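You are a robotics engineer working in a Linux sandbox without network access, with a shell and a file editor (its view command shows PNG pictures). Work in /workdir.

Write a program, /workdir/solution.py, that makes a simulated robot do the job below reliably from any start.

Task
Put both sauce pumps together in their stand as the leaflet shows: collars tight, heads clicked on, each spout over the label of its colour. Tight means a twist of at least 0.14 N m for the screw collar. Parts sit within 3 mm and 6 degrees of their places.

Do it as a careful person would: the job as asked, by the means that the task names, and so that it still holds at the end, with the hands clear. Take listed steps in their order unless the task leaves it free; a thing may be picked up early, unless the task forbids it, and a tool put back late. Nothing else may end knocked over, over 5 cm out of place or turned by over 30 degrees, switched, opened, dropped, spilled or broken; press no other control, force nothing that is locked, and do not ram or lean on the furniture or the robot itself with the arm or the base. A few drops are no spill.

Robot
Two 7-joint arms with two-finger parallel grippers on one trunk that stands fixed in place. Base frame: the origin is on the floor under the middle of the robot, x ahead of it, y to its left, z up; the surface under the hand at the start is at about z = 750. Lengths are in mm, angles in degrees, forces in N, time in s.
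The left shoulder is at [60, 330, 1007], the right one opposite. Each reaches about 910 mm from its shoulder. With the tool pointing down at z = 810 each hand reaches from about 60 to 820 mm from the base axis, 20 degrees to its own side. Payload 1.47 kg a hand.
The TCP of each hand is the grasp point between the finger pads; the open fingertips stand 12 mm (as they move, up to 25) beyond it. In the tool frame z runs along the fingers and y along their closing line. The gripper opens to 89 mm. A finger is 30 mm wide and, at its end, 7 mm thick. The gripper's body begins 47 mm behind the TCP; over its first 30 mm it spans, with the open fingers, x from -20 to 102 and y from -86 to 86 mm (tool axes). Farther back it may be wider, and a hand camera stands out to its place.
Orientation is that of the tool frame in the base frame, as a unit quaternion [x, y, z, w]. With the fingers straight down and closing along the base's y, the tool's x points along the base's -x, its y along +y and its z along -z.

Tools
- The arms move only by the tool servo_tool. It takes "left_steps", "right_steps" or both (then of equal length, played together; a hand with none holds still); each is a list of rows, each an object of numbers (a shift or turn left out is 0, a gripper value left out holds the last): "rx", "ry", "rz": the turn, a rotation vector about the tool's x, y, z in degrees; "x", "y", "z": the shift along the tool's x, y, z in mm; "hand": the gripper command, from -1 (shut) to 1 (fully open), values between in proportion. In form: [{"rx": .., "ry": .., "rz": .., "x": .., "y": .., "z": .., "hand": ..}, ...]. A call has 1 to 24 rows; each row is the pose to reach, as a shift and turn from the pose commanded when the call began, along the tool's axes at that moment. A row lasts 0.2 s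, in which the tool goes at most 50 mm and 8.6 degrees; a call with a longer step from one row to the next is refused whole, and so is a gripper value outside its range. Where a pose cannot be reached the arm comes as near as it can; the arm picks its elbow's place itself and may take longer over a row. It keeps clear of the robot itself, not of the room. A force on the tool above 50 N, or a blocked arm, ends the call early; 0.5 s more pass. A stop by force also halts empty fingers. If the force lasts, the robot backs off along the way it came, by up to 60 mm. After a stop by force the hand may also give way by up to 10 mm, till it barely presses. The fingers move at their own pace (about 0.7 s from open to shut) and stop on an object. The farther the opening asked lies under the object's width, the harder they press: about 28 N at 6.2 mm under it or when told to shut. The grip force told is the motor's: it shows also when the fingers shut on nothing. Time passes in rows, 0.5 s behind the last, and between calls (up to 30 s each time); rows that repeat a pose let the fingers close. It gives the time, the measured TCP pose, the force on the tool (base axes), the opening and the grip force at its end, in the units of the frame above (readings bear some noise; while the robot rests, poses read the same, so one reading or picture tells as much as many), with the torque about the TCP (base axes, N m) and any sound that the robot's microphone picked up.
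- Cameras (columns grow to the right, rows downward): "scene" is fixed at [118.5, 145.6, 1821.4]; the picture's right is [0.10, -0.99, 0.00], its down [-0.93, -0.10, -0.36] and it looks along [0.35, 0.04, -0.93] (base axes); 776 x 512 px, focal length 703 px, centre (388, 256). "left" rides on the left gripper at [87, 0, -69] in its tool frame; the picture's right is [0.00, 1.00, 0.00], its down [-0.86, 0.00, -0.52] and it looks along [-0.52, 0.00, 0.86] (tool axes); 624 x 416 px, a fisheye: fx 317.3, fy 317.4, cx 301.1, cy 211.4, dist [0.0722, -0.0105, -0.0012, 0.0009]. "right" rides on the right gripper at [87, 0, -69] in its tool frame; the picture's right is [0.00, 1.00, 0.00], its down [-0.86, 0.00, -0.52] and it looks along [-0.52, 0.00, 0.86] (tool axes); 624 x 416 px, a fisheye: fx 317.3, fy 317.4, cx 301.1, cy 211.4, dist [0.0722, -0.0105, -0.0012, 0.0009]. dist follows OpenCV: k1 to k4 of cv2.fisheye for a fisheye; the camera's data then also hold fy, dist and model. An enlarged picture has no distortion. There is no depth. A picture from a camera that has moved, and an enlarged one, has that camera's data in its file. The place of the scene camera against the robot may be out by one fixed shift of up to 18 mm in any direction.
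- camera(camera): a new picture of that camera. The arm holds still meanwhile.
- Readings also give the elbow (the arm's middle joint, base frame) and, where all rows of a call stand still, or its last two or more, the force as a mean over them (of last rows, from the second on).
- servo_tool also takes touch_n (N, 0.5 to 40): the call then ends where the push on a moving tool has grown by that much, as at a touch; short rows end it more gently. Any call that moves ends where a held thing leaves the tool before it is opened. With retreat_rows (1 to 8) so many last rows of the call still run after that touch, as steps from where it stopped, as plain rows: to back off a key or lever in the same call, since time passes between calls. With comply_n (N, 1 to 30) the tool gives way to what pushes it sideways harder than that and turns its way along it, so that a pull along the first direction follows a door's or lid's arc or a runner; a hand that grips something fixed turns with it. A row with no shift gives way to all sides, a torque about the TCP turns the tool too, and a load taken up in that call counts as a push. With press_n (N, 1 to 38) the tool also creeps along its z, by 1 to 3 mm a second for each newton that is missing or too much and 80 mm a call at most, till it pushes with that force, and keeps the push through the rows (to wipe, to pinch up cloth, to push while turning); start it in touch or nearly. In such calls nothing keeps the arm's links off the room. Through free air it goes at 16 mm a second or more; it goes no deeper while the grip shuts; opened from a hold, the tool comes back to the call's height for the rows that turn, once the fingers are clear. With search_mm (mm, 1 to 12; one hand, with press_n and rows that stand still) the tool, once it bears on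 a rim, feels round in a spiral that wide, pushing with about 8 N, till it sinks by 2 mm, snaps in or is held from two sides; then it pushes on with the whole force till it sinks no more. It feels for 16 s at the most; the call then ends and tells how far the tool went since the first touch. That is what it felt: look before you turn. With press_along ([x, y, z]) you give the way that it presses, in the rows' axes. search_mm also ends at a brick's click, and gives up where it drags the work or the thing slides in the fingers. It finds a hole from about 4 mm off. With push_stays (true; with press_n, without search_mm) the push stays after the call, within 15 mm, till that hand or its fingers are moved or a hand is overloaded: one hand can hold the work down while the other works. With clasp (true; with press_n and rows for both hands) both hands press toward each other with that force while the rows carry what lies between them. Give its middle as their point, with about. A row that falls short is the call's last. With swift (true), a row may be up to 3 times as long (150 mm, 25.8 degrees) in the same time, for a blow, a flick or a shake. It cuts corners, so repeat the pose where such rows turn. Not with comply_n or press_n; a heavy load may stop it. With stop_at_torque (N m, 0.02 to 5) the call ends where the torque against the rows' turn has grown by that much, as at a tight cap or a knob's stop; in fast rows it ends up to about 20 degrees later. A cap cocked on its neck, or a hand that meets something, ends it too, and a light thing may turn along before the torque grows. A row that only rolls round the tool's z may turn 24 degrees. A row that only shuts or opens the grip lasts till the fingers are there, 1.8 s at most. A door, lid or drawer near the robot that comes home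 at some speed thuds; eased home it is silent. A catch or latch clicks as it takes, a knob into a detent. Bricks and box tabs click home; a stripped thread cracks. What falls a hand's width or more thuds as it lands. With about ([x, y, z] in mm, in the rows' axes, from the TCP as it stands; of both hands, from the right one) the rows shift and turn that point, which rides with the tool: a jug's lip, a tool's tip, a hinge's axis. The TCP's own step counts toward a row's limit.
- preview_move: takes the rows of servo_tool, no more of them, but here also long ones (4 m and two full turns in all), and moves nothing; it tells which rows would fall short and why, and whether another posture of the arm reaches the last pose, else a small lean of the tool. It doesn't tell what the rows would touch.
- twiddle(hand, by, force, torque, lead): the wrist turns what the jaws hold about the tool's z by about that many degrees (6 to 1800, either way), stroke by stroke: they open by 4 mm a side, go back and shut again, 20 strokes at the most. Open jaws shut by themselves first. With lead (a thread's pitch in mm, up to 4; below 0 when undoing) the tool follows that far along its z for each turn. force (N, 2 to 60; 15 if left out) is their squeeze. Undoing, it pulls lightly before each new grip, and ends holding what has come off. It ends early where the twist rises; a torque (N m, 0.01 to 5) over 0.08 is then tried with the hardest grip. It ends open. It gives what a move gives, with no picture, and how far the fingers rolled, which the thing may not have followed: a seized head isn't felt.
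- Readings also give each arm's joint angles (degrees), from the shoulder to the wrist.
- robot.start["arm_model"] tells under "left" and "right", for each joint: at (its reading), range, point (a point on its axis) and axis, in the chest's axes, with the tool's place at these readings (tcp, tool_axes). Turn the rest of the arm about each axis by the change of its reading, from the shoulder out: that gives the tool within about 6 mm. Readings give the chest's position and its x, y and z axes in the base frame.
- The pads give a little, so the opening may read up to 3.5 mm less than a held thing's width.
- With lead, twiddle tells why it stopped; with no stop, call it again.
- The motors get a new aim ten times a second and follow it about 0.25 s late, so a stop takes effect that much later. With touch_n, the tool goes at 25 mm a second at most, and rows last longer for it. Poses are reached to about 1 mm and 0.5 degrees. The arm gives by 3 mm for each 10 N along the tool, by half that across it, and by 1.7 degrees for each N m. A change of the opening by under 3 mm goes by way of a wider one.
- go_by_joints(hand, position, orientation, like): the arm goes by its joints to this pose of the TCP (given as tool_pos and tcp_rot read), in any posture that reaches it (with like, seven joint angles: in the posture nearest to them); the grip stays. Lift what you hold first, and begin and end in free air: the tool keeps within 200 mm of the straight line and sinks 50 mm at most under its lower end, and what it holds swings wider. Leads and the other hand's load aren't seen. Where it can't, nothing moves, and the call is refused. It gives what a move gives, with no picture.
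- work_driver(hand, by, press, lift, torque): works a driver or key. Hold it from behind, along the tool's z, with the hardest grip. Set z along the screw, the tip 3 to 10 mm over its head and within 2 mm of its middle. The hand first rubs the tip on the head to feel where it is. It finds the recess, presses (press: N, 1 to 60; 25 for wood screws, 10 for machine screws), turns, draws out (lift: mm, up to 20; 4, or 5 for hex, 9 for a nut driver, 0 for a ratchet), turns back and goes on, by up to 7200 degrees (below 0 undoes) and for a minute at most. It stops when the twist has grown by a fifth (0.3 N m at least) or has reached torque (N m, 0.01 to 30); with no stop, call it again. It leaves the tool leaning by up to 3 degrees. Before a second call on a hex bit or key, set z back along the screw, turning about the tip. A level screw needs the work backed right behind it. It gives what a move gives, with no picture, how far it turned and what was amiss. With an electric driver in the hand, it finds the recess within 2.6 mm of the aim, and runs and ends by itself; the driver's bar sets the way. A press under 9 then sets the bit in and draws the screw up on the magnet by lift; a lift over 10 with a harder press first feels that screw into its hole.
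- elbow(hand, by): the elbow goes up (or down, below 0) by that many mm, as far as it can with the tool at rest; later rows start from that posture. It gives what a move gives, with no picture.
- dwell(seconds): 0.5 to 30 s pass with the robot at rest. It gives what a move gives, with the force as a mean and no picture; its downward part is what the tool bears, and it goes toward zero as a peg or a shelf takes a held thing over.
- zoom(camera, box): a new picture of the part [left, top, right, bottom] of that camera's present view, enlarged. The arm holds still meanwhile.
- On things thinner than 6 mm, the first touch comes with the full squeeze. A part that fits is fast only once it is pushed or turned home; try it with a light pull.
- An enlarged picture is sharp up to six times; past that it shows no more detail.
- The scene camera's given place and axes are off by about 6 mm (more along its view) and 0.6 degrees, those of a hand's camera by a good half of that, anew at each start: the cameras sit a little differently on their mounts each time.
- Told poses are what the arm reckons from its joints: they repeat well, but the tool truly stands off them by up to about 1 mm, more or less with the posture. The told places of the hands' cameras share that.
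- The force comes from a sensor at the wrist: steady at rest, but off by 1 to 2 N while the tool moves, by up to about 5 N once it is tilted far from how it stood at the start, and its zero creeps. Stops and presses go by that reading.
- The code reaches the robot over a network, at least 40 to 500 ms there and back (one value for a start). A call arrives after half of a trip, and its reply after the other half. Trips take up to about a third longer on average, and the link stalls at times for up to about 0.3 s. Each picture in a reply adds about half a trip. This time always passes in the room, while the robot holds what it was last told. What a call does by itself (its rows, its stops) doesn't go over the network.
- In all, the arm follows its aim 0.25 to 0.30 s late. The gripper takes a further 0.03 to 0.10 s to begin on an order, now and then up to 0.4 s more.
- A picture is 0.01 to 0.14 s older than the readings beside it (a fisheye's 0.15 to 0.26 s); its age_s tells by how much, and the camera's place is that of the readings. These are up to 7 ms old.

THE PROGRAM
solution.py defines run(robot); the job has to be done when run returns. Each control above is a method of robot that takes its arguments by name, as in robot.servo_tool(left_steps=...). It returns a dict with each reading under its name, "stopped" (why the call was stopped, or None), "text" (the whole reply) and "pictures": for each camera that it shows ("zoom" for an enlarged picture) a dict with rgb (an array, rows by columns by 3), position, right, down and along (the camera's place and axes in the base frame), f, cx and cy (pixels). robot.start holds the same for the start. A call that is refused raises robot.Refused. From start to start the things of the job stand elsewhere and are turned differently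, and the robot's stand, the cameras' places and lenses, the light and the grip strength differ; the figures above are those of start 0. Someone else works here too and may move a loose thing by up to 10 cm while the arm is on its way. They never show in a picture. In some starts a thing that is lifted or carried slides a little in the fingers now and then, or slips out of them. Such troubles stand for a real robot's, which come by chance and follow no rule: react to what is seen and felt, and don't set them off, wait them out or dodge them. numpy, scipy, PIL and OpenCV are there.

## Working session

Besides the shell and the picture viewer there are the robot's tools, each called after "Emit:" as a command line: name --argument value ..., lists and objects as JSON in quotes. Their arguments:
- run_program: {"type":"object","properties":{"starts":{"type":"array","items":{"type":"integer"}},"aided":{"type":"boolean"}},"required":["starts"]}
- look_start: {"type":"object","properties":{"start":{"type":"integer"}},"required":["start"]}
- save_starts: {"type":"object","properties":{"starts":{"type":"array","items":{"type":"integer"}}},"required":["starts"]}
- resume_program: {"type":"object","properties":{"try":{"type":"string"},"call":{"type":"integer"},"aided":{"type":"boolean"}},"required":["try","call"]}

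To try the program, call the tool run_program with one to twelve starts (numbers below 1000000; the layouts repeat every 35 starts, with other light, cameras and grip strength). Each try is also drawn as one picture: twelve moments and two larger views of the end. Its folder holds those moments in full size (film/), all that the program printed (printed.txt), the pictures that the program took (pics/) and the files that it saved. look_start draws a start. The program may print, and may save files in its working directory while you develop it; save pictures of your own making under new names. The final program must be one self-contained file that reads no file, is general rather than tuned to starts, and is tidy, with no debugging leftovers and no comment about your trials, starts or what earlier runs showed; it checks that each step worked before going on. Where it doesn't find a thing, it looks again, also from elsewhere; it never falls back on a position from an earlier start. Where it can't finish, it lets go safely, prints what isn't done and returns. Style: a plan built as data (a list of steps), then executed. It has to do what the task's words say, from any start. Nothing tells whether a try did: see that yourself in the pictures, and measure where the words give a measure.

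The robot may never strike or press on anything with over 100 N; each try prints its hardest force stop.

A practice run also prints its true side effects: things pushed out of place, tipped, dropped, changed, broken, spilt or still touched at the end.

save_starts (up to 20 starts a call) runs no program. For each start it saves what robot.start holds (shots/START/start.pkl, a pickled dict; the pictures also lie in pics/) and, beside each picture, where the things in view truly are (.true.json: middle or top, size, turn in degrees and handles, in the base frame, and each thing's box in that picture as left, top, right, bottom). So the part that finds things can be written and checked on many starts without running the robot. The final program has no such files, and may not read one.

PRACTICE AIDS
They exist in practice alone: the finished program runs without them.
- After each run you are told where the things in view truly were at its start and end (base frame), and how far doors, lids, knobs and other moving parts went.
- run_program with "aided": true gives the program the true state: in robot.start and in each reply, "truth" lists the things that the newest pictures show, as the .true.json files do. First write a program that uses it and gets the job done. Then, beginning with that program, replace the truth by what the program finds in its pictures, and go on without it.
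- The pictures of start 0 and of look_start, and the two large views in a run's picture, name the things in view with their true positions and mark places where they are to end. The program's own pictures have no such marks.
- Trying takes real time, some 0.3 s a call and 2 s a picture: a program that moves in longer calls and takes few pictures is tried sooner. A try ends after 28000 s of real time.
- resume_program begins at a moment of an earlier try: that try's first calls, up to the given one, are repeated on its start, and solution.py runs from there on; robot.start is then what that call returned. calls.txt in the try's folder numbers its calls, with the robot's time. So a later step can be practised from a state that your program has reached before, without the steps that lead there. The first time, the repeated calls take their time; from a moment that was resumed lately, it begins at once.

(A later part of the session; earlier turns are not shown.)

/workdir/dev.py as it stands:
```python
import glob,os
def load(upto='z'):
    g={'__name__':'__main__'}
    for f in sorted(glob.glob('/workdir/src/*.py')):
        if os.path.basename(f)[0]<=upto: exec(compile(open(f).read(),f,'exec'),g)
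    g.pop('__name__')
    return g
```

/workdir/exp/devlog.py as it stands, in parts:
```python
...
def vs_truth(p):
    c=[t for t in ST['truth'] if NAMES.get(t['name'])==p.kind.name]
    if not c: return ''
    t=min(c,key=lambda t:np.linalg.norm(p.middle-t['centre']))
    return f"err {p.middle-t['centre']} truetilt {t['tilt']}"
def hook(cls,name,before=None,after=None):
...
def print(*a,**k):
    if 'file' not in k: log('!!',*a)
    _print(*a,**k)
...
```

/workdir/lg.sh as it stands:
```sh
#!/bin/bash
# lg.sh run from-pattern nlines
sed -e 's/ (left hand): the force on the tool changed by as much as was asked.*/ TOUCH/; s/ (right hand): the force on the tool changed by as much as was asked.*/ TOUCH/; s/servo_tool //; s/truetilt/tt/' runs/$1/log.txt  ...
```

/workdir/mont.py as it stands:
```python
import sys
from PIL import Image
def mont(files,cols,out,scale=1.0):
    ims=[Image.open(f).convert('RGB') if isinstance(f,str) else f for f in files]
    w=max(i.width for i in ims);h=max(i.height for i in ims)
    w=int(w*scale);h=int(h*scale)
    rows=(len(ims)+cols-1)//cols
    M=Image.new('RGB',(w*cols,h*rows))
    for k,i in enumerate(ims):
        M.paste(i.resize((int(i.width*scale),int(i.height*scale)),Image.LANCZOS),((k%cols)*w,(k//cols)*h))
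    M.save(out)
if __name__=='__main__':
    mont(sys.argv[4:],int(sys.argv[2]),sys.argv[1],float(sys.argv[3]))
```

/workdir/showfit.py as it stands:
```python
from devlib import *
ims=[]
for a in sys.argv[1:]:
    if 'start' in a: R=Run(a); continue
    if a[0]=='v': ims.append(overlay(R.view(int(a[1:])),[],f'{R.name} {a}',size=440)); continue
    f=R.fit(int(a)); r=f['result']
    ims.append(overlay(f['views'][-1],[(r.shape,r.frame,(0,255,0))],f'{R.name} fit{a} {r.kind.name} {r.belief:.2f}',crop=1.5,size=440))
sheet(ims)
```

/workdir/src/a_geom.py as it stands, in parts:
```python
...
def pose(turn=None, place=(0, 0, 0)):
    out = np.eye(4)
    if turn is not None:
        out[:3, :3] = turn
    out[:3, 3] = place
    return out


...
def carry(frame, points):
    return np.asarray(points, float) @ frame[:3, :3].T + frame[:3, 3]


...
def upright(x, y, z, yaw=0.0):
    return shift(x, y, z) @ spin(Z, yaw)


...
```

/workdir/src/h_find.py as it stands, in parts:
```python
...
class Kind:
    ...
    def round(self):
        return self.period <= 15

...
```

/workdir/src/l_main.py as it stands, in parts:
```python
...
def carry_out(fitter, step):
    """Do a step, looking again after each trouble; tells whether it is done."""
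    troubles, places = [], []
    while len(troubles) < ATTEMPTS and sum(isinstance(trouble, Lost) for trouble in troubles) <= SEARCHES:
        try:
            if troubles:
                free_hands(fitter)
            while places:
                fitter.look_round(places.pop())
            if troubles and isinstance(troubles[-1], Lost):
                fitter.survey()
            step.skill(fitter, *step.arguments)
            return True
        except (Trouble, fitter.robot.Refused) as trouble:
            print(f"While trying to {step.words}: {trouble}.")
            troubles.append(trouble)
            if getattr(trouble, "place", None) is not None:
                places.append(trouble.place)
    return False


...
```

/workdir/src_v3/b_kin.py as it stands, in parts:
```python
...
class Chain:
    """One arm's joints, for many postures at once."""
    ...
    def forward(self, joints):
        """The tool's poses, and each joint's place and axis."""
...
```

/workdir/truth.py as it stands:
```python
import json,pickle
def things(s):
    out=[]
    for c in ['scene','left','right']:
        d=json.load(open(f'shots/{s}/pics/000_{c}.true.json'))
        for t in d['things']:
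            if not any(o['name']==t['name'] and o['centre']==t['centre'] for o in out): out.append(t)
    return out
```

View /workdir/v/a.png

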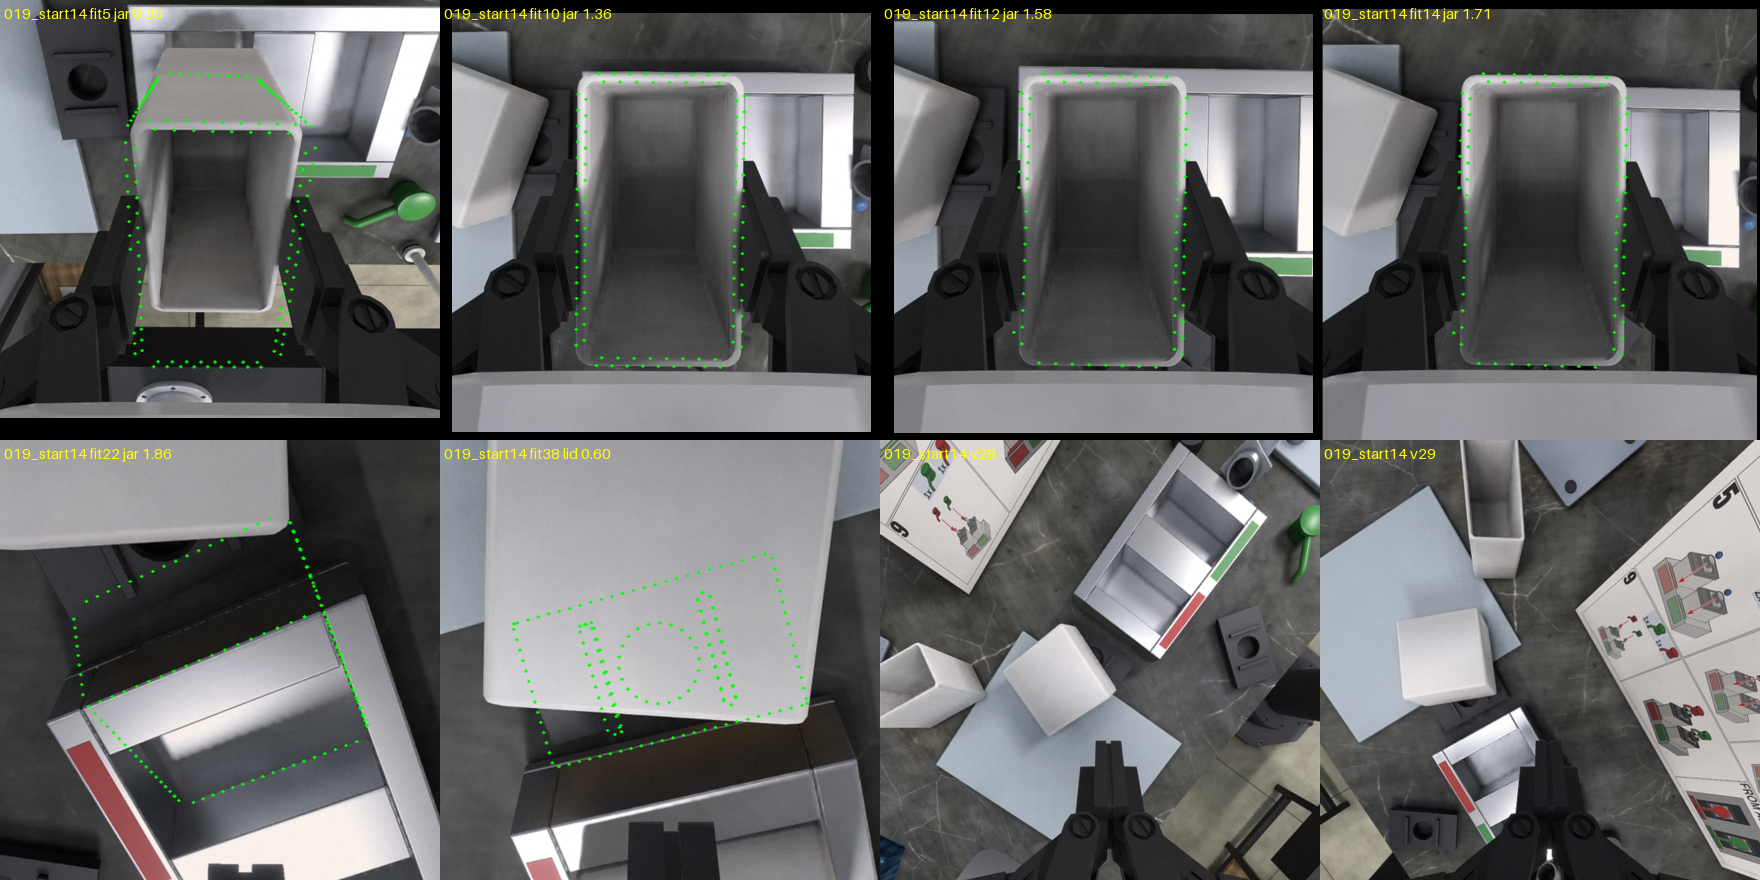

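```bash
cd /workdir && for r in 20 21 9 10; do echo "--- $r"; grep -B3 -A3 "closer\|scene[0-9]\|!!" runs/019_start$r/log.txt | grep "closer\|scene[0-9]\|!!\|look_round\|pick" | sed 's/truetilt/tt/; s/While trying to //' | cut -c1-200 | tr -s ' ' | awk '$1<1500 && n++<22' ; done; grep -B6 -m1 slipped runs/018_start1/log.txt | cut -c1-170; free -m
```

```text
--- 20
 55 #34 scene0 10 views: rh:2.7 bar:2.4 bal:2.3 col:2.3 bal:2.3 plu:2.2 gh:2.1 spr:1.7 spr:1.5 col:1.2 bar:1.3(t87) missing {'jar': 2, 'lid': 2, 'plunger': 1}
 124 #56 fit0 v16 closer spring b=1.45>2.18 at [479.5 232.5 784.3] tilt 0 err [-0.5 -1.5 -4.7] tt 0
 140 #62 fit1 v18 closer jar b=0.72>1.46 at [567. 454.2 802.6] tilt 96 err [ 309. -256.8 0.6] tt 0
 164 #68 fit2 v20 closer jar b=0.67>1.16 at [536.3 449.4 790.4] tilt 11 err [ 278.3 -261.6 -11.6] tt 0
 187 #74 fit3 v22 closer jar b=0.65>0.16 at [656.1 193.7 800.1] tilt 88 err [ 398.1 -517.3 -1.9] tt 0
 187 #74 scene1 15 views: rh:2.5 bal:2.5 gh:2.4 bar:2.3 bal:2.2 col:2.1 plu:2.1 col:2.0 bar:2.0 plu:1.8 spr:1.6 spr:2.2 jar:1.5(t96) missing {'jar': 1, 'lid': 2}
 246 #103 fit4 v31 closer spring b=1.49>1.87 at [479.9 232.6 787.1] tilt 0 err [-0.1 -1.4 -1.9] tt 0
 258 #109 fit5 v33 closer jar b=0.89>0.90 at [256.7 738.4 794.3] tilt 83 err [-1.3 27.4 -7.7] tt 0
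 288 #117 fit6 v35 closer jar b=0.76>1.65 at [832.7 278.9 796.8] tilt 173 err [ 574.7 -432.1 -5.2] tt 0
 288 #117 scene2 22 views: rh:2.5 bal:2.5 gh:2.4 bar:2.3 bal:2.4 col:2.1 plu:1.9 col:2.0 bar:2.0 plu:1.8 spr:1.6 jar:2.4 lid:2.2 lid:2.0(t6) spr:1.9 jar:1.7(t173) missing {}
 288 #117 pick jar [258.7 710.7 801.7] t0 cost 0.5 left tilt 0 yaw 142 tip [-0. -0. 67.] w52.0
 361 #153 !! fit the jar of the green pump: the jar is not where it was thought to be.
 364 #155 look_round [834.8 274.8 796.7]
 404 #178 fit16 v49 closer jar b=1.38>0.68 at [769.3 418.7 815.3] tilt 50 err [425.3 -9.3 13.3] tt 0
 447 #187 fit17 v51 closer jar b=1.14>0.71 at [851.9 362.8 786.3] tilt 99 err [507.9 -65.2 -15.7] tt 0
 447 #187 scene3 5 views: rh:2.5 bal:2.5 gh:2.4 bar:2.3 bal:2.4 col:2.1 plu:1.9 col:2.0 bar:2.0 plu:1.8 spr:1.6 lid:2.2 lid:2.0(t6) spr:1.9 missing {'jar': 1}
 447 #187 !! fit the jar of the green pump: no jar is in sight that can be taken.
 572 #249 fit18 v69 closer jar b=2.47>2.02 at [ 21.4 729. 800.5] tilt 0 err [ 0.4 -1. -1.5] tt 0
 572 #249 scene4 16 views: rh:2.5 bal:2.6 gh:2.7 bar:1.9 bal:2.0 col:2.2 plu:1.9 col:2.0 bar:2.2 plu:1.6 spr:1.4 lid:2.2 lid:1.9(t7) spr:1.6 jar:2.0 missing {}
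 572 #249 pick jar [ 21.4 729. 800.5] t0 cost 0.5 left tilt 0 yaw 85 tip [ 0. 0. 67.] w52.0
 1428 #703 !! see that the red spout is over its label: the collar is not where it was thought to be.
 1428 #703 look_round [371.6 462.8 774. ]
--- 21
 70 #34 scene0 10 views: lid:2.9 jar:2.4 col:2.3 col:2.3 gh:2.3 bar:2.2 lid:2.5(t16) spr:2.1 bal:2.1 rh:1.6(t82) plu:1.3 missing {'jar': 1, 'barrel': 1, 'ball': 1, 'spring': 1, 'plunger': 1}
 172 #62 fit0 v18 closer barrel b=1.45>2.42 at [560.8 -54.5 811.7] tilt 0 err [0.8 0.5 0.7] tt 0
 186 #68 fit1 v20 closer ball b=1.38>1.88 at [623.7 -77.8 765.3] tilt 0 err [0.7 0.2 0.3] tt 0
 203 #75 fit2 v22 closer plunger b=0.64>0.86 at [ 532.2 -141.9 786.9] tilt 25 err [ 116.2 -109.9 -5.1] tt 0
 221 #84 fit3 v24 closer plunger b=0.71>0.51 at [617.2 56. 756. ] tilt 91 err [-73.8 -95. -28. ] tt 0
 239 #91 fit4 v26 closer plunger b=0.57>0.89 at [528.7 42. 787.1] tilt 25 err [112.7 74. -4.9] tt 0
 255 #97 fit5 v28 closer plunger b=0.61>0.76 at [ 529.2 -141.7 786.4] tilt 26 err [ 113.2 -109.7 -5.6] tt 0
 255 #97 scene1 17 views: bal:2.8 lid:2.7 jar:2.4 spr:2.2 lid:2.6(t16) col:2.2 gh:2.2 col:2.1 spr:2.0 plu:2.0 bar:1.9 jar:2.2(t11) bar:2.4 bal:1.9 rh:1.6(t82) missing {'plunger': 1}
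 352 #141 fit6 v42 closer plunger b=0.70>0.81 at [ 528.2 -139.6 785. ] tilt 32 err [ 112.2 -107.6 -7. ] tt 0
 380 #151 fit7 v44 closer plunger b=0.67>0.56 at [874.2 594.7 762.5] tilt 92 err [183.2 443.7 -21.5] tt 0
 404 #161 fit8 v46 closer plunger b=0.57>0.90 at [538.9 37.9 786.4] tilt 26 err [122.9 69.9 -5.6] tt 0
 428 #169 fit9 v48 closer plunger b=0.63>0.53 at [874.4 594. 764.3] tilt 97 err [183.4 443. -19.7] tt 0
 428 #169 scene2 29 views: bal:2.8 lid:2.7 jar:2.3 spr:2.2 lid:2.6(t16) col:2.2 gh:2.4 col:2.1 spr:2.1 plu:1.9 bar:1.9 jar:2.2(t12) bar:1.4 bal:1.3 rh:1.6(t82) missing {'plunger': 1}
 428 #169 pick jar [601.2 454.1 800.9] t1 cost 0.3 left tilt 1 yaw -3 tip [-0. 0. 67.] w52.0
 1138 #510 !! fit the plunger of the green pump: no plunger is in sight that can be taken.
 1272 #582 fit91 v127 closer plunger b=1.42>1.80 at [416. -30.9 792. ] tilt 0 err [ 0. 1.1 -0. ] tt 0
 1272 #582 scene3 18 views: col:2.4 gh:2.3 col:2.2 rh:1.6(t83) plu:1.8 missing {}
 1272 #582 pick plunger [416. -30.9 792. ] t0 cost 0.4 left tilt 0 yaw 45 tip [ 0. -0. 52.] w10.0
--- 9
 53 #34 scene0 10 views: bal:2.6 gh:2.6 rh:2.5 jar:2.4 lid:2.2 jar:2.2 plu:2.0 bal:1.9 bar:1.8 plu:1.5 bar:1.4 lid:1.2 missing {'spring': 2, 'collar': 2}
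 148 #66 fit0 v19 closer barrel b=1.32>2.45 at [ 480.9 -187. 810.4] tilt 0 err [ 0.9 -0. -0.6] tt 0
 158 #73 fit1 v21 closer spring b=1.06>5.16 at [ 661.7 -343.4 758.2] tilt 89 err [-0.3 -0.4 -0.8] tt 90
 158 #73 scene1 18 views: gh:2.5 rh:2.4 jar:2.4 lid:2.3 jar:2.2 col:2.1 bal:2.1 plu:2.0 bar:2.0 col:2.0 lid:2.1(t6) bal:1.8 spr:1.7 plu:1.6 bar:2.5 spr:5.2(t89) missing {}
 158 #73 pick jar [629. 361.5 801.3] t0 cost 0.9 left tilt 0 yaw 42 tip [-0. -0. 67.] w52.0
 174 #81 !! fit the jar of the red pump: the jar is not where it was thought to be.
 177 #83 look_round [628.4 361.1 800.3]
 210 #105 fit4 v30 closer jar b=1.97>1.98 at [549.2 401.1 801.4] tilt 0 err [ 1.2 0.1 -0.6] tt 0
 210 #105 scene2 5 views: gh:2.5 rh:2.4 jar:2.4 lid:2.3 col:2.1 bal:2.1 plu:2.0 bar:2.0 col:2.0 bal:1.8 spr:1.7 plu:1.6 bar:2.5 spr:5.2(t89) lid:2.3(t7) jar:2.0 missing {}
 210 #105 pick jar [549.2 401.1 801.4] t0 cost 1.5 left tilt 0 yaw 44 tip [ 0. 0. 67.] w52.0
 1190 #596 !! Both pumps are put together.
--- 10
 68 #34 scene0 10 views: lid:2.8 lid:2.6 gh:2.6 spr:2.3 bar:2.2 plu:2.1 col:2.3(t16) col:2.0 bal:1.9 spr:1.1(t86) missing {'stand': 1, 'jar': 2, 'barrel': 1, 'ball': 1, 'plunger': 1, 'red head': 
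 126 #59 scene1 18 views: gh:2.7 rh:2.6 lid:2.5 lid:2.4 bar:2.3 bal:2.3 bar:2.2 bal:2.1 plu:2.0 jar:2.2(t6) col:2.0 spr:1.9 col:2.2(t16) spr:1.9 jar:2.1(t5) plu:1.5 missing {}
 126 #59 pick jar [712.2 599.3 797.9] t5 cost 3.2 left tilt 11 yaw 66 tip [-0. -2.3 67.3] w52.0
 232 #98 !! fit the jar of the green pump: the fingers did not get round the jar.
 236 #100 look_round [800.6 589.2 798.1]
 259 #117 scene2 5 views: gh:2.7 rh:2.6 lid:2.5 lid:2.4 bar:2.3 bal:2.3 bar:2.2 bal:2.1 plu:2.0 col:2.0 spr:1.9 col:2.2(t16) spr:1.9 plu:1.5 jar:2.3(t7) missing {}
 259 #117 pick jar [800.8 590.4 798.3] t7 cost 13.6 left tilt 31 yaw 178 tip [-2.5 44.7 75.7] w2.5
 1205 #542 !! tighten the collar of the green pump: the collar is out of reach.
 1209 #544 !! tighten the collar of the green pump: the collar is out of reach.
 1209 #544 !! tighten the collar of the green pump: the collar is out of reach.
 1209 #544 !! tighten the collar of the green pump: the collar is out of reach.
 1209 #544 !! tighten the collar of the green pump: the collar is out of reach.
 1209 #544 !! tighten the collar of the green pump: the collar is out of reach.
 1209 #544 !! tighten the collar of the green pump: the collar is out of reach.
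 1209 #544 !! tighten the collar of the green pump: the collar is out of reach.
 1215 #546 !! Not done: tighten the collar of the green pump; fit the head of the red pump; fit the head of the green pump; see that the red spout is over its label; see that the green spout is over
   982 #443    . servo_tool [ 646.6 -195.9  868.4] F [-1.1  0.2  0.5] gap 41.1 []
   983 #445    fit77 v88 spring b=2.33 d=[ 0.  -0.2 -0.1] r=[-0.1  0.3  0. ] tilt 0.3 err [-0.4  0.6 -1. ] truetilt 0
   989 #447    . servo_tool [ 646.6 -196.8  828. ] F [-1.1  0.3  0.4] gap 32.3 []
   993 #449    gap 18.7 sq 27.9
   993 #449  insert spring green [575.9 109.4 774.6]
   995 #450    . servo_tool [ 646.3 -196.5  968.2] F [-0.9  0.2  0.3] gap 0.0 ['heard: thud']
   995 #450  !! While trying to fit the spring of the green pump: the spring slipped out of the fingers.
               total        used        free      shared  buff/cache   available
Mem:            3984         351        3613          13         249        3632
Swap:              0           0           0
```

```bash
cd /workdir && python3 showfit.py 019_start20 1 2 6 5 019_start18 81 76 83 86; ./lg.sh 019_start10 "fit the jar of the green" 36
```

```text
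 213 #88 == fit the jar of the green pump
 213 #88 pick jar [800.5 589. 799.8] t6 cost 11.4 left tilt 32 yaw -0 tip [-2.5 44.7 75.7] w2.5
 221 #93 fit7 v23 jar b=2.64 d=[ 0. 0.2 -1. ] r=[-0.3 0.5 -0.1] tilt 6.6 err [-0.5 -0.8 -0.1] tt 7
 227 #96 fit8 v24 jar b=2.60 d=[ 0.1 0.1 -0.8] r=[-0.2 0.1 -0. ] tilt 6.8 err [-0.4 -0.8 -0.9] tt 7
 232 #98 . [776.6 555.9 874.1] F [ 0.9 -0.6 -0.4] gap 16.3 ['stopped in row 8 : TOUCH']
 232 #98 !! While trying to fit the jar of the green pump: the fingers did not get round the jar.
 236 #100 look_round [800.6 589.2 798.1]
 259 #117 scene2 5 views: gh:2.7 rh:2.6 lid:2.5 lid:2.4 bar:2.3 bal:2.3 bar:2.2 bal:2.1 plu:2.0 col:2.0 spr:1.9 col:2.2(t16) spr:1.9 plu:1.5 jar:2.3(t7) missing {}
 259 #117 pick jar [800.8 590.4 798.3] t7 cost 13.6 left tilt 31 yaw 178 tip [-2.5 44.7 75.7] w2.5
 271 #121 fit9 v30 jar b=2.87 d=[ 1.3 -0.3 0.4] r=[-0.1 0.1 -0.1] tilt 6.7 err [ 1.1 -1. -0.3] tt 7
 277 #124 fit10 v31 jar b=2.49 d=[ 0.3 -0.1 -0. ] r=[-0. -0.2 -0. ] tilt 6.7 err [ 1.3 -1.1 -0.3] tt 7
 286 #128 gap 2.9 sq 24.7
 286 #128 set_down [685.7 628.2 750. ] tilt 0
 302 #134 fit11 v32 held jar b=2.49 d=[ 0.3 -0.4 0.2] r=[ 0. -0.3 0.5] tilt 0.3 err [ 0.3 1.2 -0.1] tt 0
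 308 #136 . [719.9 598.1 846.7] F [ 0.5 0. -0.5] gap 2.9 ['stopped in row 9 : TOUCH']
 308 #136 let_go foot [686.4 628.9 749.9]
 313 #140 fit12 v33 jar b=3.06 d=[-0. -0.3 -0.4] r=[-0.1 -0. -0.6] tilt 0.2 err [ 0.3 1.5 -0.6] tt 0
 313 #140 pick jar [686.3 628.5 793.4] t0 cost 1.0 left tilt 15 yaw -31 tip [ 0. 2.3 67.3] w52.0
 321 #145 fit13 v34 jar b=3.01 d=[-0.4 -0.7 -0.5] r=[ 0.6 -0.6 0.2] tilt 1.0 err [-0.1 0.8 -1.1] tt 0
 327 #148 fit14 v35 jar b=2.60 d=[-0.2 0.1 -0.2] r=[-0. 0.2 0.1] tilt 0.9 err [-0.4 0.9 -1.3] tt 0
 336 #152 gap 52.4 sq 27.5
 336 #152 insert jar green [760.5 232.9 758. ]
 346 #157 fit15 v36 held jar b=2.28 d=[-0.9 -0.2 0.1] r=[-0.3 0.4 -0.2] tilt 0.7 err [-0.3 0.6 -1.6] tt 1
 346 #157 fit16 v36 stand b=1.95 d=[-0.3 0.3 -0.1] r=[ 0. -0. -0.1] tilt 0.0 err [-0.8 0.1 -0.1] tt 0
 351 #160 fit17 v37 held jar b=2.29 d=[-0.1 -0.2 0.1] r=[-0.2 -0. 0. ] tilt 0.2 err [-0.8 -0.3 -1.8] tt 0
 351 #160 fit18 v37 stand b=2.15 d=[ 0. 0.2 -0.2] r=[-0. -0. -0.] tilt 0.0 err [-0.7 0.3 -0.2] tt 0
 358 #162 let_go foot [760.5 233.6 756.6]
 363 #166 fit19 v38 jar b=2.61 d=[ 0.3 -0.2 -0.2] r=[ 0. 0.1 -0.1] tilt 0.0 err [-0.3 0.4 -1.5] tt 0
 363 #166 install jar green misfit [ 0.1 -0.3 -1.5 -0. -0. 0.3]
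 363 #166 == fit the lid of the red pump
 363 #166 pick lid [653.2 365.9 766.2] t0 cost 1.3 left tilt 15 yaw -78 tip [0. 6.8 7.7] w54
 375 #172 fit20 v39 lid b=3.58 d=[ 0.1 0.7 -0.1] r=[0.1 0.1 0. ] tilt 0.2 err [ 0.3 0.6 -0.9] tt 0
 382 #175 fit21 v40 lid b=3.55 d=[ 0. 0.1 -0.2] r=[0. 0.1 0. ] tilt 0.3 err [ 0.3 0.6 -1.1] tt 0
 391 #179 gap 54.0 sq 27.6
 391 #179 insert lid red [734.4 145.7 840. ]
 398 #183 fit22 v41 held lid b=3.18 d=[-0.6 -0.6 -3.5] r=[-1.2 -3. -0.4] tilt 3.5 err [-0.7 -0.3 -1.3] tt 4
 398 #183 fit23 v41 jar b=2.23 d=[ 0. -0.8 -0. ] r=[-0. -0. -0.1] tilt 0.2 err [-0.7 0. -0. ] tt 0
```

View /workdir/v/a.png

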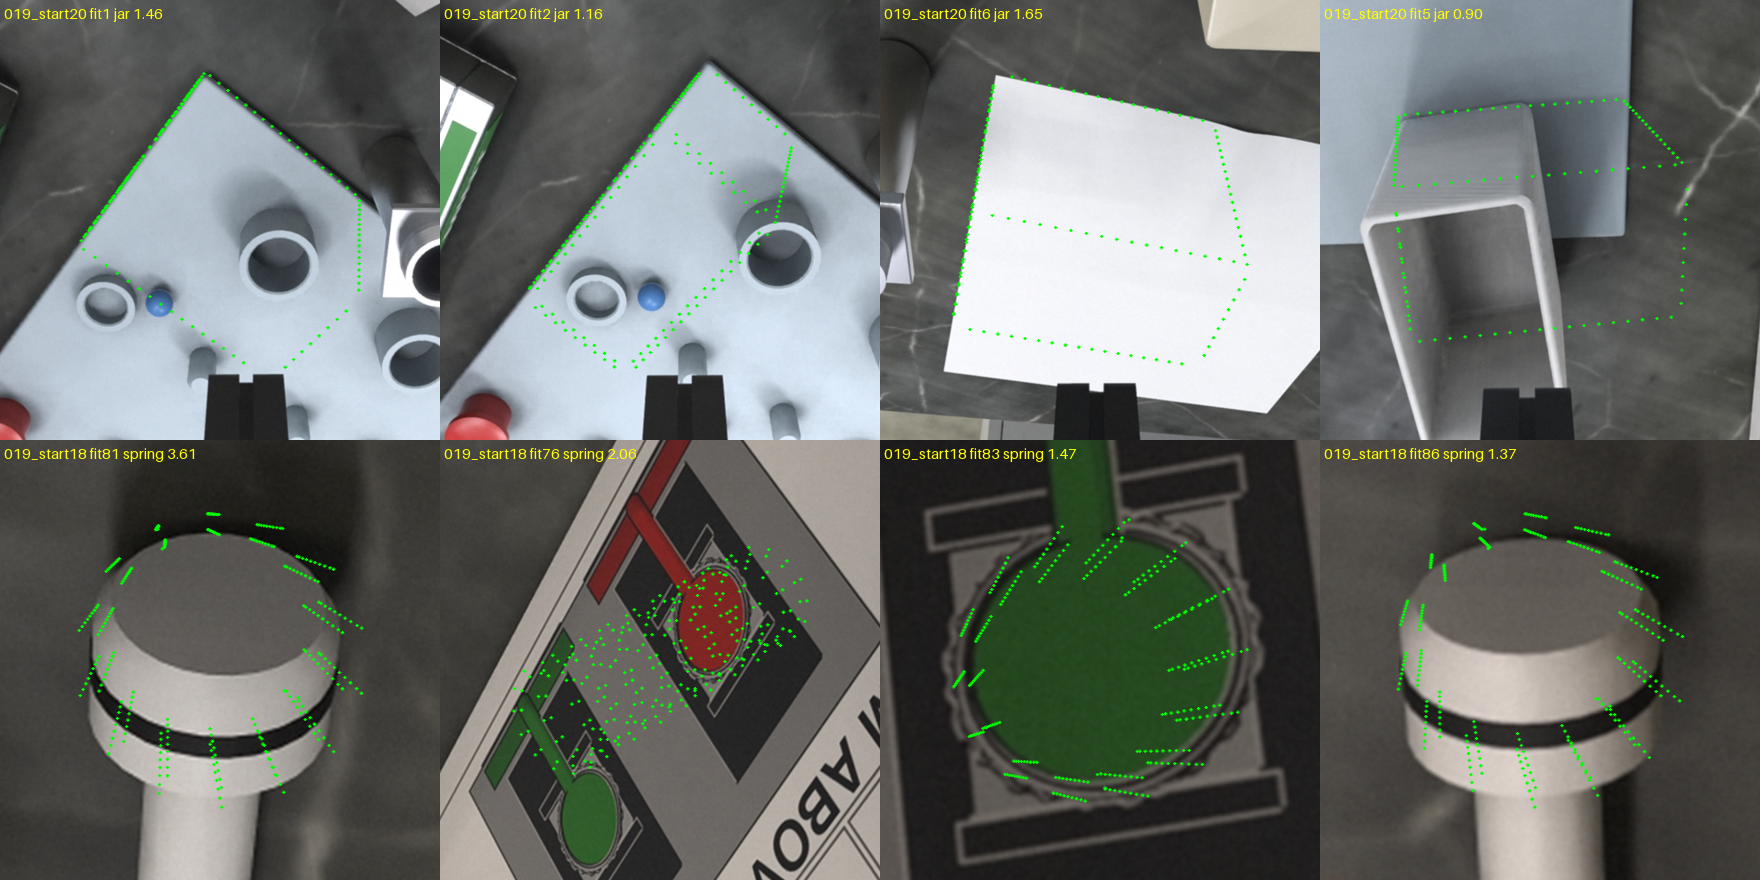

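```bash
cd /workdir && cat > t_a.py <<'E'
from devlib import *
st=pickle.load(open('shots/10/start.pkl','rb'))
chest=pose(np.array(st["chest axes"],float).T,st["chest position"]); c=Chain(st['arm_model']['left'],chest)
print(c.low,c.high,c.shoulder)
for q4 in (40,34,30,26,22,18,14,10):
    best=0
    J=np.array([[0,q2,0,q4,0,q6,0] for q2 in np.arange(20,110,.5) for q6 in np.arange(-20,140,1.)])
    T=c.forward(J)[0]; ok=(T[:,2,2]<-.9999)
    r=np.linalg.norm(T[:,:2,3]-c.shoulder[:2],axis=1)
    print(q4,[ (z,round(r[ok&(abs(T[:,2,3]-z)<4)].max(initial=0),1)) for z in (860,895,930,1010)])
for s in range(35):
    T=[t for t in things(s) if t['name']=='pump stand'][0]; st=pickle.load(open(f'shots/{s}/start.pkl','rb'))
    chest=pose(np.array(st["chest axes"],float).T,st["chest position"])
    P=carry(upright(*T['centre'],T.get('turn',T.get('yaw',0))),[(-46,0,0),(46,0,0)])
    d=[min(np.linalg.norm(p[:2]-Chain(st['arm_model'][h],chest).shoulder[:2]) for h in('left','right')) for p in P]
    print(s,np.round(d),chest[2,3],end=' | ')
E
python3 t_a.py; echo; for k in jar lid barrel collar "red head"; do grep -h -B3 -A9 "pick $k" runs/019_start9/log.txt >/dev/null; done; awk '/pick /{n=$4" "$5} /F \[/{match($0,/F \[[^]]*\]/); f=substr($0,RSTART,RLENGTH); if(!ins)a=f; else if(ins==1){print n,a,f; ins=2}} /insert /{ins=1} /pick /{ins=0}' runs/019_start9/log.txt
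```

```text
[-175. -116. -175.   -3. -175.  -95. -175.] [175. 118. 175. 181. 175. 178. 175.] [  60.   329.7 1007.1]
40 [(860, np.float64(711.7)), (895, np.float64(705.5)), (930, np.float64(697.6)), (1010, np.float64(668.4))]
34 [(860, np.float64(714.1)), (895, np.float64(709.0)), (930, np.float64(700.9)), (1010, np.float64(675.4))]
30 [(860, np.float64(718.6)), (895, np.float64(709.4)), (930, np.float64(701.4)), (1010, np.float64(676.4))]
26 [(860, np.float64(719.3)), (895, np.float64(713.3)), (930, np.float64(701.9)), (1010, np.float64(676.6))]
22 [(860, np.float64(719.2)), (895, np.float64(713.1)), (930, np.float64(705.3)), (1010, np.float64(676.1))]
18 [(860, np.float64(718.3)), (895, np.float64(712.2)), (930, np.float64(704.2)), (1010, np.float64(674.8))]
14 [(860, np.float64(716.7)), (895, np.float64(710.4)), (930, np.float64(702.4)), (1010, np.float64(672.8))]
10 [(860, np.float64(713.0)), (895, np.float64(707.9)), (930, np.float64(699.9)), (1010, np.float64(670.1))]
0 [414. 484.] 1007.0 | 1 [524. 567.] 1007.1 | 2 [607. 614.] 1007.0 | 3 [486. 512.] 1007.0 | 4 [511. 494.] 1007.2 | 5 [487. 506.] 1006.9 | 6 [550. 568.] 1006.8 | 7 [554. 462.] 1006.9 | 8 [576. 596.] 1007.0 | 9 [533. 572.] 1007.0 | 10 [700. 707.] 1007.1 | 11 [527. 502.] 1007.0 | 12 [615. 614.] 1007.0 | 13 [499. 534.] 1007.0 | 14 [557. 572.] 1007.0 | 15 [526. 577.] 1006.9 | 16 [509. 436.] 1006.9 | 17 [560. 591.] 1006.9 | 18 [434. 441.] 1007.0 | 19 [567. 598.] 1007.1 | 20 [301. 380.] 1007.2 | 21 [361. 453.] 1007.3 | 22 [600. 579.] 1007.0 | 23 [607. 621.] 1006.9 | 24 [582. 590.] 1007.1 | 25 [482. 508.] 1007.0 | 26 [559. 544.] 1007.2 | 27 [493. 518.] 1007.1 | 28 [521. 610.] 1007.2 | 29 [599. 624.] 1007.0 | 30 [630. 539.] 1007.0 | 31 [678. 690.] 1007.0 | 32 [560. 472.] 1007.0 | 33 [572. 541.] 1007.0 | 34 [520.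 611.] 1007.1 | 
jar [549.2 F [ 0.4 -0.1 -0.1] F [ 0.6 -0.2 -0.8]
jar [424.8 F [ 0.4 -0.1 -0.2] F [ 0.5 -0.2 -0.7]
lid [422. F [ 0.1 -0.1  0.2] F [ 0.5  0.  -0.4]
lid [557.3 F [ 0.2 -0.3  0.2] F [ 0.5 -0.1 -0.4]
barrel [ F [ 0.3 -0.3  0. ] F [ 0.3 -0.3 -1.3]
barrel [ F [-0.3  0.1 -0.4] F [ 0.   0.5 -1.5]
ball [ F [-0.1 -0.2 -0.1] F [-0.2  0.   0. ]
ball [ F [-0.4 -0.1 -0.1] F [-0.3 -0.2 -0.4]
spring [667.6 F [ 0.4 -0.2  0.1] F [ 0.2 -0.2  0. ]
spring [ F [ 0.1  0.3 -0.5] F [-1.   0.5 -0.3]
plunger [ F [ 0.6 -0.4 -0.4] F [ 0.6 -0.2 -0.1]
plunger [451.9 F [ 0.5 -0.3 -0.3] F [ 0.5 -0.4 -0.5]
collar [666.4 F [-0.4  0.3  0.3] F [-0.5  0.3  0.2]
collar [ F [-0.6  0.2  0.1] F [-1.   0.2  0.1]
red head F [-0.6  0.7  0. ] F [-0.2  0.8 -0.3]
green head F [-0.2  0.8 -0.2] F [-0.5  0.6 -0.4]
```

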